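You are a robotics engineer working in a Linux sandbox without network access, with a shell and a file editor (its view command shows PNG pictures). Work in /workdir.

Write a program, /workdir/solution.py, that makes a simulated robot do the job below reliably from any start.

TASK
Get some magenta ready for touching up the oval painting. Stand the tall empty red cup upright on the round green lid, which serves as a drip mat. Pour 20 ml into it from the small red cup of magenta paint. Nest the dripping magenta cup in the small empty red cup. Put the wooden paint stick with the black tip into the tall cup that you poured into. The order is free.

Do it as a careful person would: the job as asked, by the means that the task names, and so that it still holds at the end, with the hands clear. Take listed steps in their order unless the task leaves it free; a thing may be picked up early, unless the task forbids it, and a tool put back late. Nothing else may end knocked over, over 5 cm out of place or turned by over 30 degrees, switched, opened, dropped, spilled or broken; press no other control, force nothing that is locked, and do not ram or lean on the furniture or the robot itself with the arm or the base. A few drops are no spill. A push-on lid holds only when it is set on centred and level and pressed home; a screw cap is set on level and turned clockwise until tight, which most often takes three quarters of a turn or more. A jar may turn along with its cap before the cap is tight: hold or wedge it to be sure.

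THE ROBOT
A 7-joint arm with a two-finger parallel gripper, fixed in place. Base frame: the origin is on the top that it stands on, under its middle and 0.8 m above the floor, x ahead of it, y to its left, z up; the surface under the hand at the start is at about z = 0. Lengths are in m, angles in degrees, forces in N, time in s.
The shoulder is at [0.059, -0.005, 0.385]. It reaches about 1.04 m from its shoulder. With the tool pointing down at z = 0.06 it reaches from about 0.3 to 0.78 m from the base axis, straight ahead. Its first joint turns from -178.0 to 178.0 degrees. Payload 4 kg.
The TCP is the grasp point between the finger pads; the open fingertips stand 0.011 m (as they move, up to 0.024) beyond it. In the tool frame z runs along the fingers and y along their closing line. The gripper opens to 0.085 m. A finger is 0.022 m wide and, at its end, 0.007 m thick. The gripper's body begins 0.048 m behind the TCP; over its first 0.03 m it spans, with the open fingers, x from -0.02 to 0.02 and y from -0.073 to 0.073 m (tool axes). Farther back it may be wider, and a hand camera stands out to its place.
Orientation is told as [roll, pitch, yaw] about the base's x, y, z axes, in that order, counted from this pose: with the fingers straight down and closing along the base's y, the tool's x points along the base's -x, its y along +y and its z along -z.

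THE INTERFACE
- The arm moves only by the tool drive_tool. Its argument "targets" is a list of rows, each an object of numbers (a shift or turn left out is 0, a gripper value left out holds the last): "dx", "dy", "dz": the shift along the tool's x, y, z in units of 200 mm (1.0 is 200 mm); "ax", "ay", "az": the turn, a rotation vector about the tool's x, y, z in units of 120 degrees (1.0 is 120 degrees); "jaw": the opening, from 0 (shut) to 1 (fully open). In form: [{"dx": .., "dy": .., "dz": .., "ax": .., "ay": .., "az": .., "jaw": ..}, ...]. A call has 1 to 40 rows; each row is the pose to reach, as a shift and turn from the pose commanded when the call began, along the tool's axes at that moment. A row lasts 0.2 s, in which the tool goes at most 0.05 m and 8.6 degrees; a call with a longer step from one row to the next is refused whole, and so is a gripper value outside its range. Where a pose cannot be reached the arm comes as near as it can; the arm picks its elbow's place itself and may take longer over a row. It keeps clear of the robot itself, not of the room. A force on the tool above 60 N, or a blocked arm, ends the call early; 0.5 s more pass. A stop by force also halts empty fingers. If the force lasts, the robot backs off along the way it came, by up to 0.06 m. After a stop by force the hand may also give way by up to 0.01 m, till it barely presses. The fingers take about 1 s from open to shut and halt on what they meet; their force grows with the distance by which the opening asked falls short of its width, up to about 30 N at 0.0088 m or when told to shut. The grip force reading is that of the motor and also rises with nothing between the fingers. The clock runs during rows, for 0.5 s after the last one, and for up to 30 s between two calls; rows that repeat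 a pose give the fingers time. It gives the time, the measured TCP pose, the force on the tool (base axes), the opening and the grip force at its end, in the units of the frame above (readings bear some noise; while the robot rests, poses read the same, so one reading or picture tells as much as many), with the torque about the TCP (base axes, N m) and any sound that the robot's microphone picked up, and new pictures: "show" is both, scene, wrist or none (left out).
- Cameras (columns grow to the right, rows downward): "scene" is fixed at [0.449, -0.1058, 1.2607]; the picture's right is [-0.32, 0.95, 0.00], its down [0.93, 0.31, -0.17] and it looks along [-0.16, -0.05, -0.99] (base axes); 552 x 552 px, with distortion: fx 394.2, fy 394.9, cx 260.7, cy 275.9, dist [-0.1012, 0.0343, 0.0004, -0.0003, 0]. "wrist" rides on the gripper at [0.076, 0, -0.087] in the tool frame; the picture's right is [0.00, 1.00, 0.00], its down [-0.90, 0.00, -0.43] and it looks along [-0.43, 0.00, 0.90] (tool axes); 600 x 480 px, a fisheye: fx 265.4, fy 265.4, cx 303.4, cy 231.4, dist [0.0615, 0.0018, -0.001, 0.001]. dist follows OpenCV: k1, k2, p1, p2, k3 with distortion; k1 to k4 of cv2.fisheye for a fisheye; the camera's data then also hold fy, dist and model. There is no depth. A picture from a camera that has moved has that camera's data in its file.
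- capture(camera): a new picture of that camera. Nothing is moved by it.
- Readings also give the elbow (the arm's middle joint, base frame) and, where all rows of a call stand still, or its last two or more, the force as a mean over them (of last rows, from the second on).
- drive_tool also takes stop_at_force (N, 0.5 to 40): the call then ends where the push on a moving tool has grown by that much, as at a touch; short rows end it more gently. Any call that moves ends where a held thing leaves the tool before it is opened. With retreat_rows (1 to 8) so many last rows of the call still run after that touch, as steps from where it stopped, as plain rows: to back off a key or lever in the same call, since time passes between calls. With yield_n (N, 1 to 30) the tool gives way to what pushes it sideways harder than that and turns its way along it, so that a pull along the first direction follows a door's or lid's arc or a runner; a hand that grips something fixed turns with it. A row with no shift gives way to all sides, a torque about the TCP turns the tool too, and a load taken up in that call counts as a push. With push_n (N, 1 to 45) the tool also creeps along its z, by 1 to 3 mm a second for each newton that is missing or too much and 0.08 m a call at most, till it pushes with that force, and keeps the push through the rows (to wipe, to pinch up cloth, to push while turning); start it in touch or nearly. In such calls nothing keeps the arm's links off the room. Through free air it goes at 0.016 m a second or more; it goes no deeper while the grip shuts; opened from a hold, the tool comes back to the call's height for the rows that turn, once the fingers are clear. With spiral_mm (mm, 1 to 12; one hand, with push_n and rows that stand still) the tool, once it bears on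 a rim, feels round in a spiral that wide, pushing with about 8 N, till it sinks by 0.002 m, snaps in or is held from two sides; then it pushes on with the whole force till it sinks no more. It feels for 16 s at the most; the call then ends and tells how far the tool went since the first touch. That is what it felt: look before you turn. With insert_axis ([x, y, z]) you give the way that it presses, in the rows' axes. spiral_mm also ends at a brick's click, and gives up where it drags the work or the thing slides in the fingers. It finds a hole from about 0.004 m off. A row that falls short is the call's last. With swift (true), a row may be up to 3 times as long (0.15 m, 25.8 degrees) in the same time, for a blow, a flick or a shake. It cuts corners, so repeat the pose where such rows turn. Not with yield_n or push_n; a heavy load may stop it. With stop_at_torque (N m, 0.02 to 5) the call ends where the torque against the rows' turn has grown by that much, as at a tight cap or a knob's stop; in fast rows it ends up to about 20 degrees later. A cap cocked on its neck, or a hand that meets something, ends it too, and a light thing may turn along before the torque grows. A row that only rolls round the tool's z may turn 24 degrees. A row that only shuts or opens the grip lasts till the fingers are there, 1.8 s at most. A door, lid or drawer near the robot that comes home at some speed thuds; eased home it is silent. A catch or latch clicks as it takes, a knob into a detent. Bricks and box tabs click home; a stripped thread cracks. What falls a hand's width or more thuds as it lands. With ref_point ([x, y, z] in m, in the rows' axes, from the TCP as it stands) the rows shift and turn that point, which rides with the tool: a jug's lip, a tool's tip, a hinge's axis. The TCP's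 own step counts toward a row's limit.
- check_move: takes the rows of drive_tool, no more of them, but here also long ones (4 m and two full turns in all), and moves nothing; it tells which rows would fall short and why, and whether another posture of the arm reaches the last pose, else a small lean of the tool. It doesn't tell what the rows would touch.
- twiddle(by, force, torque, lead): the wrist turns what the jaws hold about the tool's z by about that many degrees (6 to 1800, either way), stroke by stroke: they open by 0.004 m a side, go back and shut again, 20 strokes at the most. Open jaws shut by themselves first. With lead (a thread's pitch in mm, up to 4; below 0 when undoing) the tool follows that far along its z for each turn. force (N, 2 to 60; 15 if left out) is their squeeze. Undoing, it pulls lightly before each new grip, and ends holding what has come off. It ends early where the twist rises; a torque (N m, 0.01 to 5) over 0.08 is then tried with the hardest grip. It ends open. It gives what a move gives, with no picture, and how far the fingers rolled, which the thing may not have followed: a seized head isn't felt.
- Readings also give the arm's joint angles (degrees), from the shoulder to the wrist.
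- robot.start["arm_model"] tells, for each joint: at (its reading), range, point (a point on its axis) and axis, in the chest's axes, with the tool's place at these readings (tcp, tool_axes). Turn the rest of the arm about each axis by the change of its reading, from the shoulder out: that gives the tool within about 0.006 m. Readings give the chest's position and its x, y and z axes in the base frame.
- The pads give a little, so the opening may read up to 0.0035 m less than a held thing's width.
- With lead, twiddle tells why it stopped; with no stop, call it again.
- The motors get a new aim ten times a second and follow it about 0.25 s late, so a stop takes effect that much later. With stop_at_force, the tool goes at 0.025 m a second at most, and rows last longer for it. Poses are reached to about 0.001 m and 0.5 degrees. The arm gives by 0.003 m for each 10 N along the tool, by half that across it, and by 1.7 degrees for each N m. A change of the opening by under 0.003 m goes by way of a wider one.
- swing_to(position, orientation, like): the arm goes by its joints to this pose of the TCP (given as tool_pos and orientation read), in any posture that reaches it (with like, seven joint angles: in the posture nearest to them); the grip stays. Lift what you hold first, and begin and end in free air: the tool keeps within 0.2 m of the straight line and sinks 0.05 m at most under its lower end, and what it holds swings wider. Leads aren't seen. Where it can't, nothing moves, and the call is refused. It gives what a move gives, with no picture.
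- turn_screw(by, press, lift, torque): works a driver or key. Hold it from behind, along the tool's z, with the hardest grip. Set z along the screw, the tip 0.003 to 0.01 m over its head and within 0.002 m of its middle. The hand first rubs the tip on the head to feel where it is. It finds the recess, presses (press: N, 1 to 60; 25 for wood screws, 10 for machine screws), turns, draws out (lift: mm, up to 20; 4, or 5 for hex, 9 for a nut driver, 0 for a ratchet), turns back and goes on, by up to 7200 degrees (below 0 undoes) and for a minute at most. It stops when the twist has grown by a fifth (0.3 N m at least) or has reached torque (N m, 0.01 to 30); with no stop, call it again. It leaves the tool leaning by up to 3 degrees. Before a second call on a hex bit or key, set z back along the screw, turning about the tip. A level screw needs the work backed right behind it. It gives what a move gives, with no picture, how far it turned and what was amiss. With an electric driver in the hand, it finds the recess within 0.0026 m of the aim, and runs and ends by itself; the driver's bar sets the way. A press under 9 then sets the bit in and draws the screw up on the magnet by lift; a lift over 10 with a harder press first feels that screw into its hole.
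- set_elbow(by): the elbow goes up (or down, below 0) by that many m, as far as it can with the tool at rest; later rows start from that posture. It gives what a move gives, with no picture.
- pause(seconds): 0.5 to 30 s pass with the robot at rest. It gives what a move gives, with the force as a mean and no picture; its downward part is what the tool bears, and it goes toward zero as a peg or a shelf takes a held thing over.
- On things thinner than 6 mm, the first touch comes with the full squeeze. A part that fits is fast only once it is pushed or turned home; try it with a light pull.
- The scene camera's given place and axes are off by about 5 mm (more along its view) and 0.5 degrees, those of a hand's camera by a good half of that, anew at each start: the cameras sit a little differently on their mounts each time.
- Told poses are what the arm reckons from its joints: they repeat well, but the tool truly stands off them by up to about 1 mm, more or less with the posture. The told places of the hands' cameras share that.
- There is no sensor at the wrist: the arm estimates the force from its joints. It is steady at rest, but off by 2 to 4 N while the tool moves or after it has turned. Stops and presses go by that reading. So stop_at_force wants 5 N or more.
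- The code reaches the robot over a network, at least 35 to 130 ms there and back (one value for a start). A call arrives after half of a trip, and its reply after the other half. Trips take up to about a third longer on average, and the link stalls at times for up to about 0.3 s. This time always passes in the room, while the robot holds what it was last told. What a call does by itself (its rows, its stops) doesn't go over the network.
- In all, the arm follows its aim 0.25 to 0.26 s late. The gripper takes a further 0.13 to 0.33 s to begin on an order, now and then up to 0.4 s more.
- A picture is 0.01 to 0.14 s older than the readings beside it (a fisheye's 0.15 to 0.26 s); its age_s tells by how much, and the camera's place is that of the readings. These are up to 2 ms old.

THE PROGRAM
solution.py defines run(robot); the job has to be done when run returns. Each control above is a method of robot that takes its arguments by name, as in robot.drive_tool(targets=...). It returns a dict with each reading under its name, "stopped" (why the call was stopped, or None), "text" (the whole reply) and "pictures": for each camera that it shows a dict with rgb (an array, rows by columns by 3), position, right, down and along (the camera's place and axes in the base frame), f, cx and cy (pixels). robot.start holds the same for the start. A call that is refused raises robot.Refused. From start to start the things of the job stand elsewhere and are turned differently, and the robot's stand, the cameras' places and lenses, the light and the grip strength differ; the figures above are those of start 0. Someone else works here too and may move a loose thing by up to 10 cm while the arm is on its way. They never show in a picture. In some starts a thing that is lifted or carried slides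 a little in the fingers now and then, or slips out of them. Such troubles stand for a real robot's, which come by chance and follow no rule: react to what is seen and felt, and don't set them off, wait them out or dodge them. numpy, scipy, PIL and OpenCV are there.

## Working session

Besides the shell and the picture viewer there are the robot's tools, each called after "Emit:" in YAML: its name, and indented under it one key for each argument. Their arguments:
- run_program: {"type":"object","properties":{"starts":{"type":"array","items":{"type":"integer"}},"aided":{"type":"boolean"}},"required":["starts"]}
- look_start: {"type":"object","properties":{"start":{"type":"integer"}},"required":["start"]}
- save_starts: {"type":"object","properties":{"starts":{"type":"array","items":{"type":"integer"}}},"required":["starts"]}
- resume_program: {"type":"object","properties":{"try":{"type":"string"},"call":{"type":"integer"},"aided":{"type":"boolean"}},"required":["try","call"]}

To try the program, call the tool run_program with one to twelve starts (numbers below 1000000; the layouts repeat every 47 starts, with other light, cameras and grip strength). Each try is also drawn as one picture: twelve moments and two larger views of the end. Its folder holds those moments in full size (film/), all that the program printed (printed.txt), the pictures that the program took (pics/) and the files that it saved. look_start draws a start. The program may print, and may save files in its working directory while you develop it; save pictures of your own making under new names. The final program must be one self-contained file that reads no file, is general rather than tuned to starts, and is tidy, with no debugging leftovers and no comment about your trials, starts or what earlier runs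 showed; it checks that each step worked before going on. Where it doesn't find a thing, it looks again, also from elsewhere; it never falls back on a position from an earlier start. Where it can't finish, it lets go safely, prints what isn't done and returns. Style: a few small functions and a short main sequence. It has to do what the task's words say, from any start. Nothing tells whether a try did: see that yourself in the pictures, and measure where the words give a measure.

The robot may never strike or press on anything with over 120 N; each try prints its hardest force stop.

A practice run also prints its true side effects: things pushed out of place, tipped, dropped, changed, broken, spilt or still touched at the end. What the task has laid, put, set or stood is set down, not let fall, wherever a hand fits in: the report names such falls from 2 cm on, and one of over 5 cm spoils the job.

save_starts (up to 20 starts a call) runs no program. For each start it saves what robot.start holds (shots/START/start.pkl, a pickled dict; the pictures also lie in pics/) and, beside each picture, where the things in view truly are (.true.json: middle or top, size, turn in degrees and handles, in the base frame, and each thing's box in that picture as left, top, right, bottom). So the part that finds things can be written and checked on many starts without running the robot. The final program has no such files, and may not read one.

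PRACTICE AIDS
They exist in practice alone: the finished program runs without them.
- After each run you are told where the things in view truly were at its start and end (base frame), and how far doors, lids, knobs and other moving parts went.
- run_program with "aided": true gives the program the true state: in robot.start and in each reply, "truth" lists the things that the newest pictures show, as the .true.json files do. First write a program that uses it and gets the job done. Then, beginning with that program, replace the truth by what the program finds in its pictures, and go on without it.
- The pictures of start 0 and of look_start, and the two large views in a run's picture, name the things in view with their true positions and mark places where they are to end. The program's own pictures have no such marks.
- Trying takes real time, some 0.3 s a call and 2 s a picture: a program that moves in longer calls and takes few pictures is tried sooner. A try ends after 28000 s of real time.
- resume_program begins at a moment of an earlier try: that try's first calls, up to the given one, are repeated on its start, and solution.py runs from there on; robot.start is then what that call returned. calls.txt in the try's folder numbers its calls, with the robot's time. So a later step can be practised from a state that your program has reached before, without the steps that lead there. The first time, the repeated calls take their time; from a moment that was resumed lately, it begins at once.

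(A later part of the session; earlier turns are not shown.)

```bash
    radii = np.interp(heights, [-0.085, 0.085], [0.0105, 0.0345])
    colours = view.colours_at(apply(cup, ring(radii, heights, 72).reshape(-1, 3)).reshape(len(heights), 72, 3))
    tint = 1 - colours[..., 1] / (colours[..., 0] + 1)
    if np.median(tint[0]) < 0.5:
        return 0.0
    green = colours[..., 1]
    half = (np.median(green[:10]) + np.median(green[-20:], axis=0)) / 2
    level = np.median(heights[np.argmax(green > half, axis=0)])
    wet = (heights > CUP_FLOOR) & (heights <= level)
    return 1e6 * np.sum(np.pi * radii[wet] ** 2 * 0.0002)
EOF
cat > src/h_job.py <<'EOF'


# ---------------------------------------------------------------- the job

def cup_grips(cup, tilts):
    return [(cup_grip(cup, tilt), abs(tilt - 20) / 100) for tilt in tilts]


def clear_lid(bench):
    """Draws the lid out from under the painting far enough for the tall cup to stand on its middle."""
    for _ in range(3):
        travel = way_from_painting(bench, LID, bench.locate(LID), TALL.radius + 0.01)
        if norm(travel) < 0.006:
            return
        slide(bench, LID, 0.018 * travel[:2] / norm(travel), travel)
    raise Trouble("the lid stays under the painting")


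def stand_tall_cup(bench):
    if bench.held is not TALL:
        clear_lid(bench)
        bench.locate(TALL, 3)
        lift(bench, take(bench, TALL, cup_grips(TALL, (0, 10, 20, 30, 40, 50, 57)), ["stand"]))
    frame, _ = bring(bench, "stand")
    path = frame @ np.array(JOBS["stand"][2]) @ bench.grip
    bench.arm.follow(path[:2], 0.4)
    bench.arm.follow(path[2:], 0.1, stop_at_force=6)
    release(bench, upright(frame @ shift(z=LID.height)))
    if not bench.confirm(TALL, bench.look()):
        bench.locate(TALL)
    if norm((place(bench.poses[TALL]) - place(frame))[:2]) > 0.012:
        raise Trouble("the tall cup is off the middle of the lid")


def clear_spare(bench):
    """Sets the small empty cup just clear of the painting if it stands under it."""
    travel = way_from_painting(bench, SPARE, bench.locate(SPARE), SPARE.radius + 0.012)
    if norm(travel) > 0.006:
        way_out = take(bench, SPARE, cup_grips(SPARE, (-40, -30, -20, 10, 20, 30, 40, 50)), [])
        bench.arm.follow([*way_out[:2], shift(z=-0.004) @ way_out[1]], 0.1)
        release(bench, upright(bench.arm.pose @ inv(bench.grip)))
        bench.poses[SPARE][2, 3] = 0


def take_paint(bench, jobs):
    if bench.held is not PAINT:
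        clear_spare(bench)
        bench.locate(PAINT)
        lift(bench, take(bench, PAINT, cup_grips(PAINT, (10, 20, 30, 40)), jobs))


def pour_paint(bench):
    take_paint(bench, ["pour", "nest"])
    frame, view = bring(bench, "pour")
    watch = bench.arm.pose
    bench.poured = paint_volume(view, bench.poses[TALL])
    angle = 30
    for _ in range(6):
        if bench.poured > TARGET_ML - 0.7:
            return
        angle = max(angle + 0.8 * (TARGET_ML - bench.poured), 48)
        path = frame @ np.array(pouring_path(0, angle)) @ bench.grip
        bench.arm.follow(path[:5], 0.4)
        bench.arm.follow(path[5:], 0.2)
        bench.arm.pause(6)
        bench.arm.follow(path[:2:-1], 0.4)
        bench.arm.pause(1.5)
        bench.arm.follow([*path[2::-1], watch], 0.4)
        view = bench.look()
        check_hold(bench, view)
        if not bench.confirm(TALL, view):
            raise Trouble("the tall cup is no longer where it was")
        bench.poured = paint_volume(view, bench.poses[TALL])
        print("angle", angle, "poured", bench.poured)
    raise Trouble(f"only {bench.poured:.0f} ml came out")


def nest_cups(bench):
    take_paint(bench, ["nest"])
    frame, _ = bring(bench, "nest")
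    path = frame @ np.array(JOBS["nest"][2]) @ bench.grip
    bench.arm.follow(path[:2], 0.3)
    bench.arm.follow([shift(z=-0.008) @ path[2]], 0.06, stop_at_force=5)
    release(bench, upright(frame @ shift(z=NESTED_HEIGHT)))
    if not bench.confirm(PAINT, bench.look()):
        raise Trouble("the magenta cup does not sit in the empty one")


def stick_grips():
    return [(shift(-0.11) @ yaw(turn) @ fingertip(tilt), abs(tilt * (1 - turn / 90) - 35) / 100 + turn / 400)
            for turn in (0, 180) for tilt in (-45, -30, -15, 15, 30, 45)]


def add_stick(bench):
    if bench.held is not STICK:
        pose = bench.locate(STICK)
        try:
            lift(bench, take(bench, STICK, stick_grips(), ["dip"]))
        except NoGrasp:
            inward = (SHOULDER - place(pose)) * [1, 1, 0]
            slide(bench, STICK, (-0.1, 0), 0.1 * inward / norm(inward))
            raise
    frame, _ = bring(bench, "dip")
    path = frame @ np.array(JOBS["dip"][2]) @ bench.grip
    bench.arm.follow(path[:1], 0.5)
    bench.arm.follow(path[1:], 0.2)
    release(bench, frame @ JOBS["dip"][2][-1])
    bench.inspect(place(frame), 1)


def recover(bench, trouble):
    arm = bench.arm
    if bench.held and (isinstance(trouble, Lost) or "left the tool" in str(trouble) or "did not close" in str(trouble)):
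        arm.set_gap(bench.held.open_gap)
        bench.held = None
    try:
        if place(arm.pose)[2] < 0.12:
            arm.follow([backed(arm.pose, 0.06) if bench.held is None else shift(z=0.06) @ arm.pose], 0.3)
    except Trouble:
        pass
    if bench.held is None:
        arm.set_gap(MAX_GAP)


def run(robot):
    bench = Bench(Arm(robot))
    bench.arm.unwind()
    bench.survey()
    for step in (stand_tall_cup, pour_paint, nest_cups, add_stick):
        for _ in range(4):
            try:
                step(bench)
                break
            except Trouble as trouble:
                print(f"{step.__name__}: {trouble}")
                recover(bench, trouble)
        else:
            print("Not done:", step.__name__)
            return
EOF
python3 - <<'EOF'
s=open('/workdir/src/b_arm.py').read()
s=s.replace('''    def unwind(self):''','''    def pause(self, seconds):
        self.note(self.robot.pause(seconds=seconds))

    def unwind(self):''')
open('/workdir/src/b_arm.py','w').write(s)
EOF
cat > dbg.py <<'EOF'


# ======================= development wrapper (not part of the final program)
import pickle, time, traceback
np.set_printoptions(precision=3, suppress=True, linewidth=200)
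NAMES = {TALL: 'mixing cup', SPARE: 'spare paint cup', PAINT: 'cup of magenta paint', LID: 'tub lid', STICK: 'paint stick', PAINTING: 'oval painting'}
LOG, SHOTS, TRUTH, STATE = [], [], {}, {}
def log(*a):
    LOG.append('%6.1f ' % STATE['t'] + ' '.join(str(x) for x in a))
class Spy:
    def __init__(s, robot): s.r = robot; s.start = robot.start; s.Refused = robot.Refused; s.n = 0; s.see(robot.start)
    def see(s, r):
        STATE['t'] = r.get('t') or STATE.get('t', 0)
        for t in r.get('truth') or []:
            o = TRUTH.get(t['name'])
            b = STATE.get('bench')
            if o and norm(np.subtract(o['centre'], t['centre'])) > .004 and not (b and b.held and NAMES[b.held] == t['name']): log('MOVED', t['name'], o['centre'], '->', t['centre'], 'tilt', t.get('tilt'))
            TRUTH[t['name']] = t
        for l in r['text'].split('\n'):
            if 'heard' in l or ('out of reach' in l): log('TEXT', l[:150])
    def __getattr__(s, name):
        def call(**kw):
            r = getattr(s.r, name)(**kw); s.see(r)
            if name == 'check_move' and 'fall short' in r['text']: log('  check:', r['text'][:170].replace('\n', ' '))
            if r.get('stopped'): log('  stop:', r['stopped'][:70], r['tool_pos'])
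            return r
        return call
def off(thing, pose):
    t = TRUTH.get(NAMES[thing])
    if pose is None or t is None: return '-'
    c = middle(thing, pose) if thing is STICK else place(pose @ shift(z=thing.height / 2))
    return np.round(1e3 * (c - t['centre']), 1)[:2 if thing is PAINTING else 3], t.get('tilt')
def wrapfn(owner, name, after):
    get = (lambda: owner[name]) if isinstance(owner, dict) else (lambda: getattr(owner, name))
    f = get()
    def g(*a, **k):
        t = time.time()
        try: r = f(*a, **k)
        except Trouble as e:
            log(name, 'TROUBLE', e); raise
        after(r, *a, dt=time.time() - t, **k); return r
    g.__name__ = name
    owner.__setitem__(name, g) if isinstance(owner, dict) else setattr(owner, name, g)
def a_shoot(r, b, dt):
    STATE['bench'] = b
    SHOTS.append(dict(r[0], pose=r[1], gap=r[2], tag='', t=STATE['t'], truth=dict(TRUTH), held=b.held and b.held.name, grip=b.grip, mount=b.mount, poses={t.name: p.copy() for t, p in b.poses.items()}))
wrapfn(Bench, 'shoot', a_shoot)
wrapfn(Bench, 'search', lambda r, b, th, v, s, dt: log('search', th.name, 'pic', len(SHOTS) - 1, '%.2f' % r[1], off(th, r[0])))
wrapfn(Bench, 'survey', lambda r, b, dt: log('mount', place(b.mount) * 1e3, turn_of(b.mount), 'real %.0fs' % dt))
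def a_confirm(r, b, th, v, dt):
    log('confirm', th.name, 'pic', len(SHOTS) - 1, r, '%.2f' % agreement([v], th.outline, b.poses[th][None], b.poses.get(PAINTING))[0], off(th, b.poses[th]))
wrapfn(Bench, 'confirm', a_confirm)
def a_approach(r, b, room, ranking, dt):
    k = [m is r for _, m in ranking].index(True); p = r.way_in[-1]
    log('approach #%d/%d cost %.2f' % (k, len(ranking), ranking[k][0]), 'swivel %.0f tilt %.0f' % (swivel(p), np.degrees(np.arctan2(p[2, 0], -p[2, 2]))), 'q', np.round(b.arm.reply['joint angles']).astype(int))
wrapfn(Bench, 'approach', a_approach)
def a_hold(r, b, v, dt):
    d = b.debug
    log('hold', b.held.name, 'pic', len(SHOTS) - 1, 'gap', b.arm.gap, 'score %.2f -> %.2f' % d[:2], np.round(place(d[2]) * 1e3, 1), np.round(turn_of(d[2]), 1), 'err', off(b.held, b.arm.pose @ inv(b.grip)))
G = globals()
wrapfn(G, 'check_hold', a_hold)
wrapfn(G, 'take', lambda r, b, th, *a, dt: log('took', th.name, b.arm.gap, b.arm.reply['gripper_force'], 'real %.0fs' % dt))
wrapfn(G, 'release', lambda r, b, p, dt: log('released'))
wrapfn(G, 'paint_volume', lambda r, *a, dt: log('volume pic', len(SHOTS) - 1, r))
_run = run
def run(robot):
    t = time.time()
    try: _run(Spy(robot))
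    except Exception: print(traceback.format_exc()[-900:]); log(traceback.format_exc())
    finally:
        log('real %.0fs' % (time.time() - t))
        open('log.txt', 'w').write('\n'.join(LOG) + '\n')
        pickle.dump((SHOTS, TRUTH), open('pics.pkl', 'wb'))
EOF
cat > build.sh <<'EOF'
#!/bin/sh
# build.sh [extra files]: solution.py = src/*.py + extras
cd /workdir && cat src/*.py "$@" > solution.py && python3 -c "import solution"
EOF
chmod +x build.sh; ./build.sh dbg.py
cat > t8.py <<'EOF'
from dev import *
class FakeArm: gap=.085
def mk(f):
    V,T=load(f);b=Bench(FakeArm());b.clutter=Clutter(V[:10])
    for th in (PAINTING,TALL,PAINT,SPARE,LID,STICK): b.search_table(th,V[:10])
    for v in V[10:]: b.clutter.carve(v)
    return b,V,T
def hmap(b,T,S):
    C=b.clutter;H=np.zeros(C.table.shape);ij=np.round((S[:,:2]-C.cells[0,0,0,:2])/.01).astype(int);np.maximum.at(H,tuple(ij.T),S[:,2])
    im=cv2.applyColorMap((np.clip(H/.27,0,1)*255).astype(np.uint8),cv2.COLORMAP_TURBO)[...,::-1].copy();im[(H==0)]=255;im[(H==0)&~C.table]=180
    im=cv2.resize(im,None,fx=3,fy=3,interpolation=cv2.INTER_NEAREST)
    for n,t in T.items(): cv2.circle(im,(int((t['centre'][1]+1.005)*300),int((t['centre'][0]+.305)*300)),int(min(t.get('size',[0,0])[:2])*150),(255,0,255) if 'mix' in n else (0,0,0),1)
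    return im
def best(b,room,th,moves,taking):
    r=b.ranked(room,th,moves,taking)
    return '%5.2f/%4.0f/%-2d'%(r[0][0],swivel(r[0][1].way_in[-1]),len(r)) if r else '     -       '
if __name__=='__main__':
    ims=[]
    for f in sorted(glob.glob(sys.argv[1])):
        b,V,T=mk(f);print(f);t=time.time()
        ims.append(hmap(b,T,b.room().tree.data))
        def show(th,grips,jobs):
            room=b.room(th);print(' take',*[best(b,room,th,taking_moves(b,th,g),True) for g,_ in grips])
            for j in jobs: room=job_room(b,j);print(' %-4s'%j[:4],*[best(b,room,th,job_moves(b,j,g),False) for g,_ in grips])
        show(TALL,cup_grips(TALL,(0,10,20,30,40,50,57)),['stand'])
        b.poses[TALL]=b.poses[LID]@shift(z=.01)
        show(PAINT,cup_grips(PAINT,(10,20,30,40)),['pour','nest'])
        show(STICK,stick_grips(),['dip']);print(' %.0fs'%(time.time()-t))
    tile(ims,3)
EOF
python3 t8.py 'runs/018_*/pics.pkl'
```

```text
runs/018_start0/pics.pkl
 take      -             -             -             -             -             -             -       
 stan  0.00/  -4/20  0.00/  -5/20  0.00/  -5/20  0.00/  -5/20  0.00/  -6/20  0.00/  -6/18  0.00/  -7/18
 take  0.00/  14/33  0.00/ -24/32  0.02/ -55/29  0.07/ -62/13
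 pour  0.13/ -75/4   0.10/  70/4   0.03/ -72/6   0.03/  67/8 
 nest  0.21/-115/13  0.16/-116/14  0.13/-117/15  0.16/-118/12
 take      -         0.40/ 145/1   0.63/ 153/1   0.83/ 160/1   1.13/ 163/1       -             -             -         0.31/ -20/1   0.21/ -27/1   0.20/ -35/1       -       
 dip       -             -             -         0.73/ -75/2   0.70/ -80/3   0.70/ -86/4   0.70/  94/2   0.70/ 100/1   0.73/ 105/1       -             -             -       
 5s
runs/018_start10/pics.pkl
 take 14.69/ 106/2       -         6.59/  20/6   0.73/ -74/11  0.35/ -80/8   0.35/ -86/8   0.34/ -90/7 
 stan      -         0.08/   5/12  0.00/ -41/14  0.00/ -43/15  0.00/ -46/15  0.00/ -49/14  0.00/ -50/14
 take  0.28/  -1/23  0.29/  24/22  0.44/  27/15  0.63/  46/8 
 pour      -             -             -             -       
 nest  4.00/ 135/32  4.01/ 139/32  4.04/ 141/32  4.22/ 144/25
 take      -         0.19/ -39/1   0.00/ -45/1       -             -             -             -             -             -         0.23/ 135/1   0.30/ 141/1   0.47/ 146/1 
 dip       -             -             -             -             -             -             -             -             -             -             -             -       
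 5s
runs/018_start26/pics.pkl
 take      -             -             -             -             -        15.24/ -42/1   1.18/ -45/3 
 stan  3.43/ 154/5   1.52/ 158/7   1.57/ 161/6   2.28/ 164/4   6.95/ 159/2   8.57/ 161/2   8.83/ 162/2 
 take  0.06/ -82/32  0.07/ -80/25  0.08/ -89/22  0.11/ -97/20
 pour      -             -             -             -       
 nest  0.79/-141/10  0.48/ 119/11  0.45/ 120/12  0.47/ 121/11
 take      -         0.35/ 148/1   0.44/ 154/1   0.55/ 161/1   0.60/ 164/1       -             -         0.00/ -16/1   0.00/ -19/1   0.00/ -26/1   0.03/ -32/1       -       
 dip       -             -             -             -             -             -             -             -             -             -             -             -       
 5s
runs/018_start35/pics.pkl
 take      -             -             -             -             -             -             -       
 stan  3.11/  82/19  3.12/  93/19  3.13/ 103/18  3.13/ 112/18  3.17/ 119/19  3.20/ 124/18  3.22/ 127/18
 take  0.00/  49/32  0.00/  55/32  0.00/ -49/32  0.00/  53/30
 pour  0.09/  46/12  0.09/  50/11  0.10/  56/10  0.14/  63/10
 nest  0.00/  55/26  0.00/  62/26  0.01/  82/24  0.03/  90/23
 take  0.48/-142/1   0.35/-147/1   0.40/-152/1   0.49/-158/1       -             -             -             -         0.38/  22/1   0.00/  28/1   0.00/  33/1   0.01/  38/1 
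 dip       -        10.97/ -47/4   0.70/ -43/6   0.63/ -38/14  0.63/ -44/12  0.63/ -53/12      -             -             -             -             -             -       
 9s
runs/018_start38/pics.pkl
 take      -             -             -             -             -             -             -       
 stan  0.06/ -71/20  0.09/  89/20  0.09/  99/19  0.09/ 108/18  0.09/ 108/19  0.13/ 115/19  0.16/ 118/19
 take  0.02/ -60/32  0.02/ -66/32  0.03/ -48/32  0.26/  40/25
 pour  0.07/ -40/12  0.08/  48/11  0.09/  53/11  0.10/ -54/12
 nest  3.84/ -66/28  3.85/ -74/28  3.54/ -91/26  3.76/ -98/24
 take      -         0.54/ 161/1   0.60/ 165/1       -             -             -             -         0.05/ -10/1   0.00/ -11/1   0.00/ -15/1   0.00/ -19/1   0.49/ -23/1 
 dip       -        10.98/ -50/5   0.68/ -41/13  0.63/  39/14  0.63/  45/13  0.63/  54/13      -             -             -             -             -             -       
 7s
runs/018_start8/pics.pkl
 take      -             -             -             -             -             -             -       
 stan  0.02/ -58/22  0.02/ -66/22  0.02/ -75/22  0.02/  88/22  0.03/ -92/21  0.06/ -99/21  0.08/-103/20
 take  0.05/ -15/32  0.06/ -17/32  0.10/  -5/32  0.57/ 156/22
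 pour  0.01/  31/20  0.01/ -38/19  0.02/ -41/18  0.03/ -45/21
 nest  0.01/  62/24  0.01/ -72/24  0.02/ -81/24  0.03/ -89/21
 take      -             -             -             -             -             -             -             -             -         0.00/   4/1   0.00/   4/1   0.01/   5/1 
 dip       -        10.99/ -60/4   0.70/ -49/12  0.61/  38/20  0.60/  36/19  0.60/  42/20      -             -             -             -             -             -       
 6s
```

View /workdir/v/m.jpg

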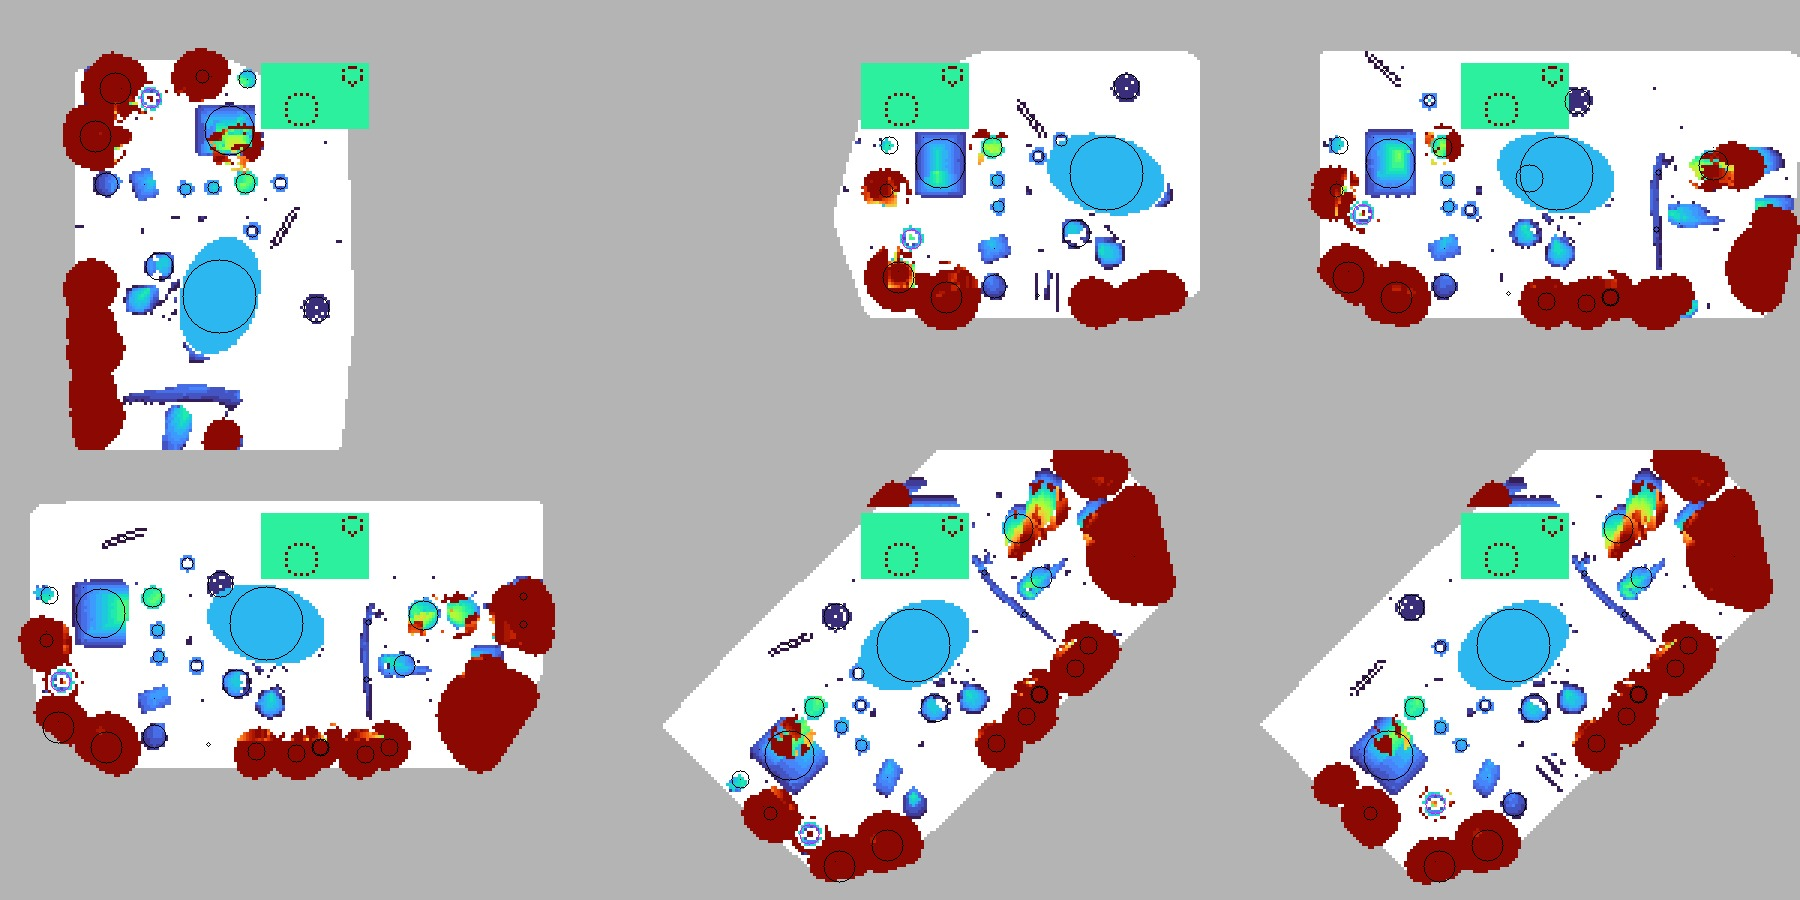

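```bash
cd /workdir; ls; wc -l src/*; cat src/a_geometry.py src/b_arm.py
```

```text
__pycache__
base.py
benchposes.pkl
build.sh
cam.py
dbg.py
dev.py
handview.py
kin.py
lay.py
mont.py
p_survey.py
pics
probe1.py
probe2.py
probe3.py
probe4.py
probe5.py
probe6.py
probe7.py
probe8.py
probe9.py
reg.py
runs
shots
solution.py
src
start0
t1.py
t2.py
t3.py
t4.py
t5.py
t6.py
t7.py
t8.py
tab.py
v
  113 src/a_geometry.py
  111 src/b_arm.py
  132 src/c_view.py
  125 src/d_find.py
   82 src/e_map.py
  168 src/f_bench.py
  225 src/g_skills.py
  139 src/h_job.py
 1095 total
"""Stand the tall cup on the lid, pour 20 ml of magenta into it, nest the magenta cup, add the stick.

Poses are 4x4 matrices in the base frame, lengths are in metres and angles in degrees.
"""
from collections import namedtuple
from dataclasses import dataclass

import cv2
import numpy as np
from numpy.linalg import inv, norm
from scipy import ndimage, optimize, spatial
from scipy.spatial.transform import Rotation

SHOULDER = np.array([0.06, 0.0, 0.385])
UPPER_ARM, FOREARM, HAND_LENGTH = 0.4208, 0.3143, 0.31
MAX_GAP = 0.085


class Trouble(Exception):
    """A step did not go as planned; the message says how."""


# ---------------------------------------------------------------- poses

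def shift(x=0.0, y=0.0, z=0.0):
    x, y, z = np.broadcast_arrays(x, y, z)
    pose = np.tile(np.eye(4), x.shape + (1, 1))
    pose[..., :3, 3] = np.stack([x, y, z], -1)
    return pose


def twist(vector):
    """The turn by a rotation vector."""
    vector = np.asarray(vector, float)
    pose = shift(np.zeros(vector.shape[:-1]))
    turns = Rotation.from_rotvec(vector.reshape(-1, 3), degrees=True)
    pose[..., :3, :3] = turns.as_matrix().reshape(vector.shape + (3,))
    return pose


def yaw(angle):
    return twist(np.multiply.outer(angle, [0, 0, 1]))


def pitch(angle):
    """Tips the z axis toward the x axis."""
    return twist(np.multiply.outer(angle, [0, 1, 0]))


def lean(angle):
    """The hand pointing down with its camera toward +x, the fingers leaning that way by angle."""
    return pitch(-np.asarray(angle)) @ np.diag([1.0, -1, -1, 1])


def place(pose):
    return pose[..., :3, 3]


def turn_of(pose):
    vectors = Rotation.from_matrix(pose[..., :3, :3].reshape(-1, 3, 3)).as_rotvec(degrees=True)
    return vectors.reshape(pose.shape[:-2] + (3,))


def apply(pose, points):
    return points @ np.swapaxes(pose[..., :3, :3], -1, -2) + place(pose)[..., None, :]


def bearing(vector):
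    return np.degrees(np.arctan2(vector[..., 1], vector[..., 0]))


def wrap(angle):
    return (angle + 180) % 360 - 180


def heading(pose):
    """Where the camera's side of the hand faces."""
    return bearing(pose[..., :3, 1]) + 90


def ring(radius, z=0.0, count=36):
    angle = np.linspace(0, 2 * np.pi, count, endpoint=False)
    x, y, z = np.broadcast_arrays(np.multiply.outer(radius, np.cos(angle)),
                                  np.multiply.outer(radius, np.sin(angle)), np.asarray(z)[..., None])
    return np.stack([x, y, z], -1)


def blend(a, b, part):
    part = np.asarray(part)[..., None]
    pose = a @ twist(part * turn_of(inv(a) @ b))
    pose[..., :3, 3] = place(a) + part * (place(b) - place(a))
    return pose


def resample(path, parts):
    """The poses at these parts (0 to 1) of a path's length."""
    marks = np.r_[0, np.cumsum(row_counts(path))]
    index = np.interp(parts * marks[-1], marks, np.arange(len(path)))
    leg = np.minimum(index.astype(int), len(path) - 2)
    return blend(path[leg], path[leg + 1], index - leg)


def densify(path, rows=0.4):
    """The path's own poses and enough between them to test it for collisions."""
    path = np.asarray(path)
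    count = int(row_counts(path).sum() / rows) + 2
    return np.concatenate([path, resample(path, np.linspace(0, 1, count))])


def row_counts(path):
    """How many rows each leg of a path takes at full speed."""
    legs = inv(path[:-1]) @ path[1:]
    return np.maximum(norm(place(legs), axis=-1) / 0.048, norm(turn_of(legs), axis=-1) / 8.3) + 1e-6


# ---------------------------------------------------------------- the arm

def arm_posture(pose):
    """Wrist and elbow for this tool pose with the elbow up, and the wrist's bend."""
    wrist = place(pose) - HAND_LENGTH * pose[..., :3, 2]
    span = norm(wrist - SHOULDER, axis=-1, keepdims=True)
    along = (wrist - SHOULDER) / span
    up = [0, 0, 1] - along[..., 2:] * along
    part = (UPPER_ARM ** 2 - FOREARM ** 2 + span ** 2) / (2 * span)
    rise = np.sqrt(np.maximum(UPPER_ARM ** 2 - part ** 2, 0))
    elbow = SHOULDER + part * along + rise * up / norm(up, axis=-1, keepdims=True)
    cosine = np.sum((wrist - elbow) * pose[..., :3, 2], -1) / norm(wrist - elbow, axis=-1)
    return wrist, elbow, np.degrees(np.arccos(np.clip(cosine, -1, 1)))


def swivel(pose):
    """How far the camera is turned from facing away from the shoulder."""
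    return wrap(heading(pose) - bearing(arm_posture(pose)[0] - SHOULDER))


def within_reach(pose):
    """The pose, moved toward or away from the shoulder if the arm would be too folded or stretched."""
    out = yaw(bearing(place(pose) - SHOULDER))
    wrist = np.einsum("...ji,...j->...i", out[..., :3, :3], arm_posture(pose)[0] - SHOULDER)
    across = wrist[..., 1] ** 2 + wrist[..., 2] ** 2
    near, far = (np.sqrt(np.maximum(span ** 2 - across, 0.15 ** 2)) for span in (0.29, 0.715))
    return out @ shift(np.clip(wrist[..., 0], near, far) - wrist[..., 0]) @ inv(out) @ pose


def arc(start, goal, height):
    """A path that rises to a height, swings round the shoulder and sinks to the goal."""
    part = np.linspace(0, 1, 16)
    ends = np.array([start, goal])
    offsets = place(ends) - SHOULDER
    radius = np.interp(part, [0, 1], norm(offsets[:, :2], axis=1))
    angle = np.radians(np.interp(part, [0, 1], bearing(offsets)))
    facing = bearing(offsets) + wrap(heading(ends) - bearing(offsets))
    attitudes = yaw(-facing) @ shift(*-place(ends).T) @ ends
    z = np.maximum(np.interp(part, [0, 1], place(ends)[:, 2]), height)
    over = (shift(SHOULDER[0] + radius * np.cos(angle), SHOULDER[1] + radius * np.sin(angle), z)
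            @ yaw(np.interp(part, [0, 1], facing)) @ blend(*attitudes, part))
    over = within_reach(over)
    climb = np.linspace(0, 1, 6)
    return np.concatenate([blend(start, over[0], climb[:-1]), over, blend(over[-1], goal, climb[1:])])


class Arm:
    """Drives the robot along paths of tool poses."""

    def __init__(self, robot):
        self.robot = robot
        self.note(robot.start)

    def note(self, reply):
        self.reply = reply
        self.gap = reply["finger_gap"]
        self.pose = shift(*reply["tool_pos"])
        turn = Rotation.from_euler("xyz", reply["orientation"], degrees=True)
        self.pose[:3, :3] = turn.as_matrix() @ np.diag([-1, 1, -1])

    def rows(self, path):
        steps = inv(self.pose) @ path
        values = np.c_[place(steps) / 0.2, turn_of(steps) / 120]
        return [dict(zip(("dx", "dy", "dz", "ax", "ay", "az"), row)) for row in values.tolist()]

    def can_follow(self, path):
        path = np.array([self.pose, *path])
        count = int(np.clip(row_counts(path).sum() / 1.5, 2, 40))
        try:
            reply = self.robot.check_move(targets=self.rows(resample(path, np.linspace(0, 1, count + 1)[1:])))
        except self.robot.Refused:
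            return False
        return "fall short" not in reply["text"]

    def follow(self, path, speed=1.0, **options):
        """Moves through the poses, easing in and out; says whether a force limit ended the move."""
        path = np.array([self.pose, *path])
        length = row_counts(path).sum()
        legs = int(np.ceil(length / min(28 * speed, 19)))
        count = int(np.ceil(length / legs / speed / 0.8)) + 1
        pace = np.minimum(np.minimum(np.arange(1, count + 1), np.arange(count, 0, -1)), count / 5)
        parts = np.r_[np.cumsum(pace) / pace.sum(), 1]
        for leg in range(legs):
            poses = resample(path, (leg + parts) / legs)
            self.note(self.robot.drive_tool(targets=self.rows(poses), **options))
            stopped = self.reply["stopped"]
            if stopped and "stop_at_force" in options and "as was asked" in stopped:
                return True
            error = inv(self.pose) @ poses[-1]
            if stopped or norm(place(error)) > 0.006 or norm(turn_of(error)) > 3:
                raise Trouble(stopped or "the arm fell short of its aim")
        return False

    def set_gap(self, gap):
        self.note(self.robot.drive_tool(targets=[{"jaw": min(gap / MAX_GAP, 1.0)}] * 2))

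    def pause(self, seconds):
        self.note(self.robot.pause(seconds=seconds))

    def unwind(self):
        """Brings the empty hand, camera outward, into the posture that leaves the joints most room."""
        here = bearing(place(self.pose) - SHOULDER)
        for angle in np.clip([here, here + 30, here - 30, 0], -80, 80).tolist():
            position = place(shift(*SHOULDER[:2]) @ yaw(angle) @ shift(0.46, 0, 0.37))
            try:
                return self.note(self.robot.swing_to(position=position.tolist(), orientation=[0, 0, wrap(angle + 180)],
                                                     like=[angle, 22, 0, 85, 0, 73, 0]))
            except self.robot.Refused:
                continue
```

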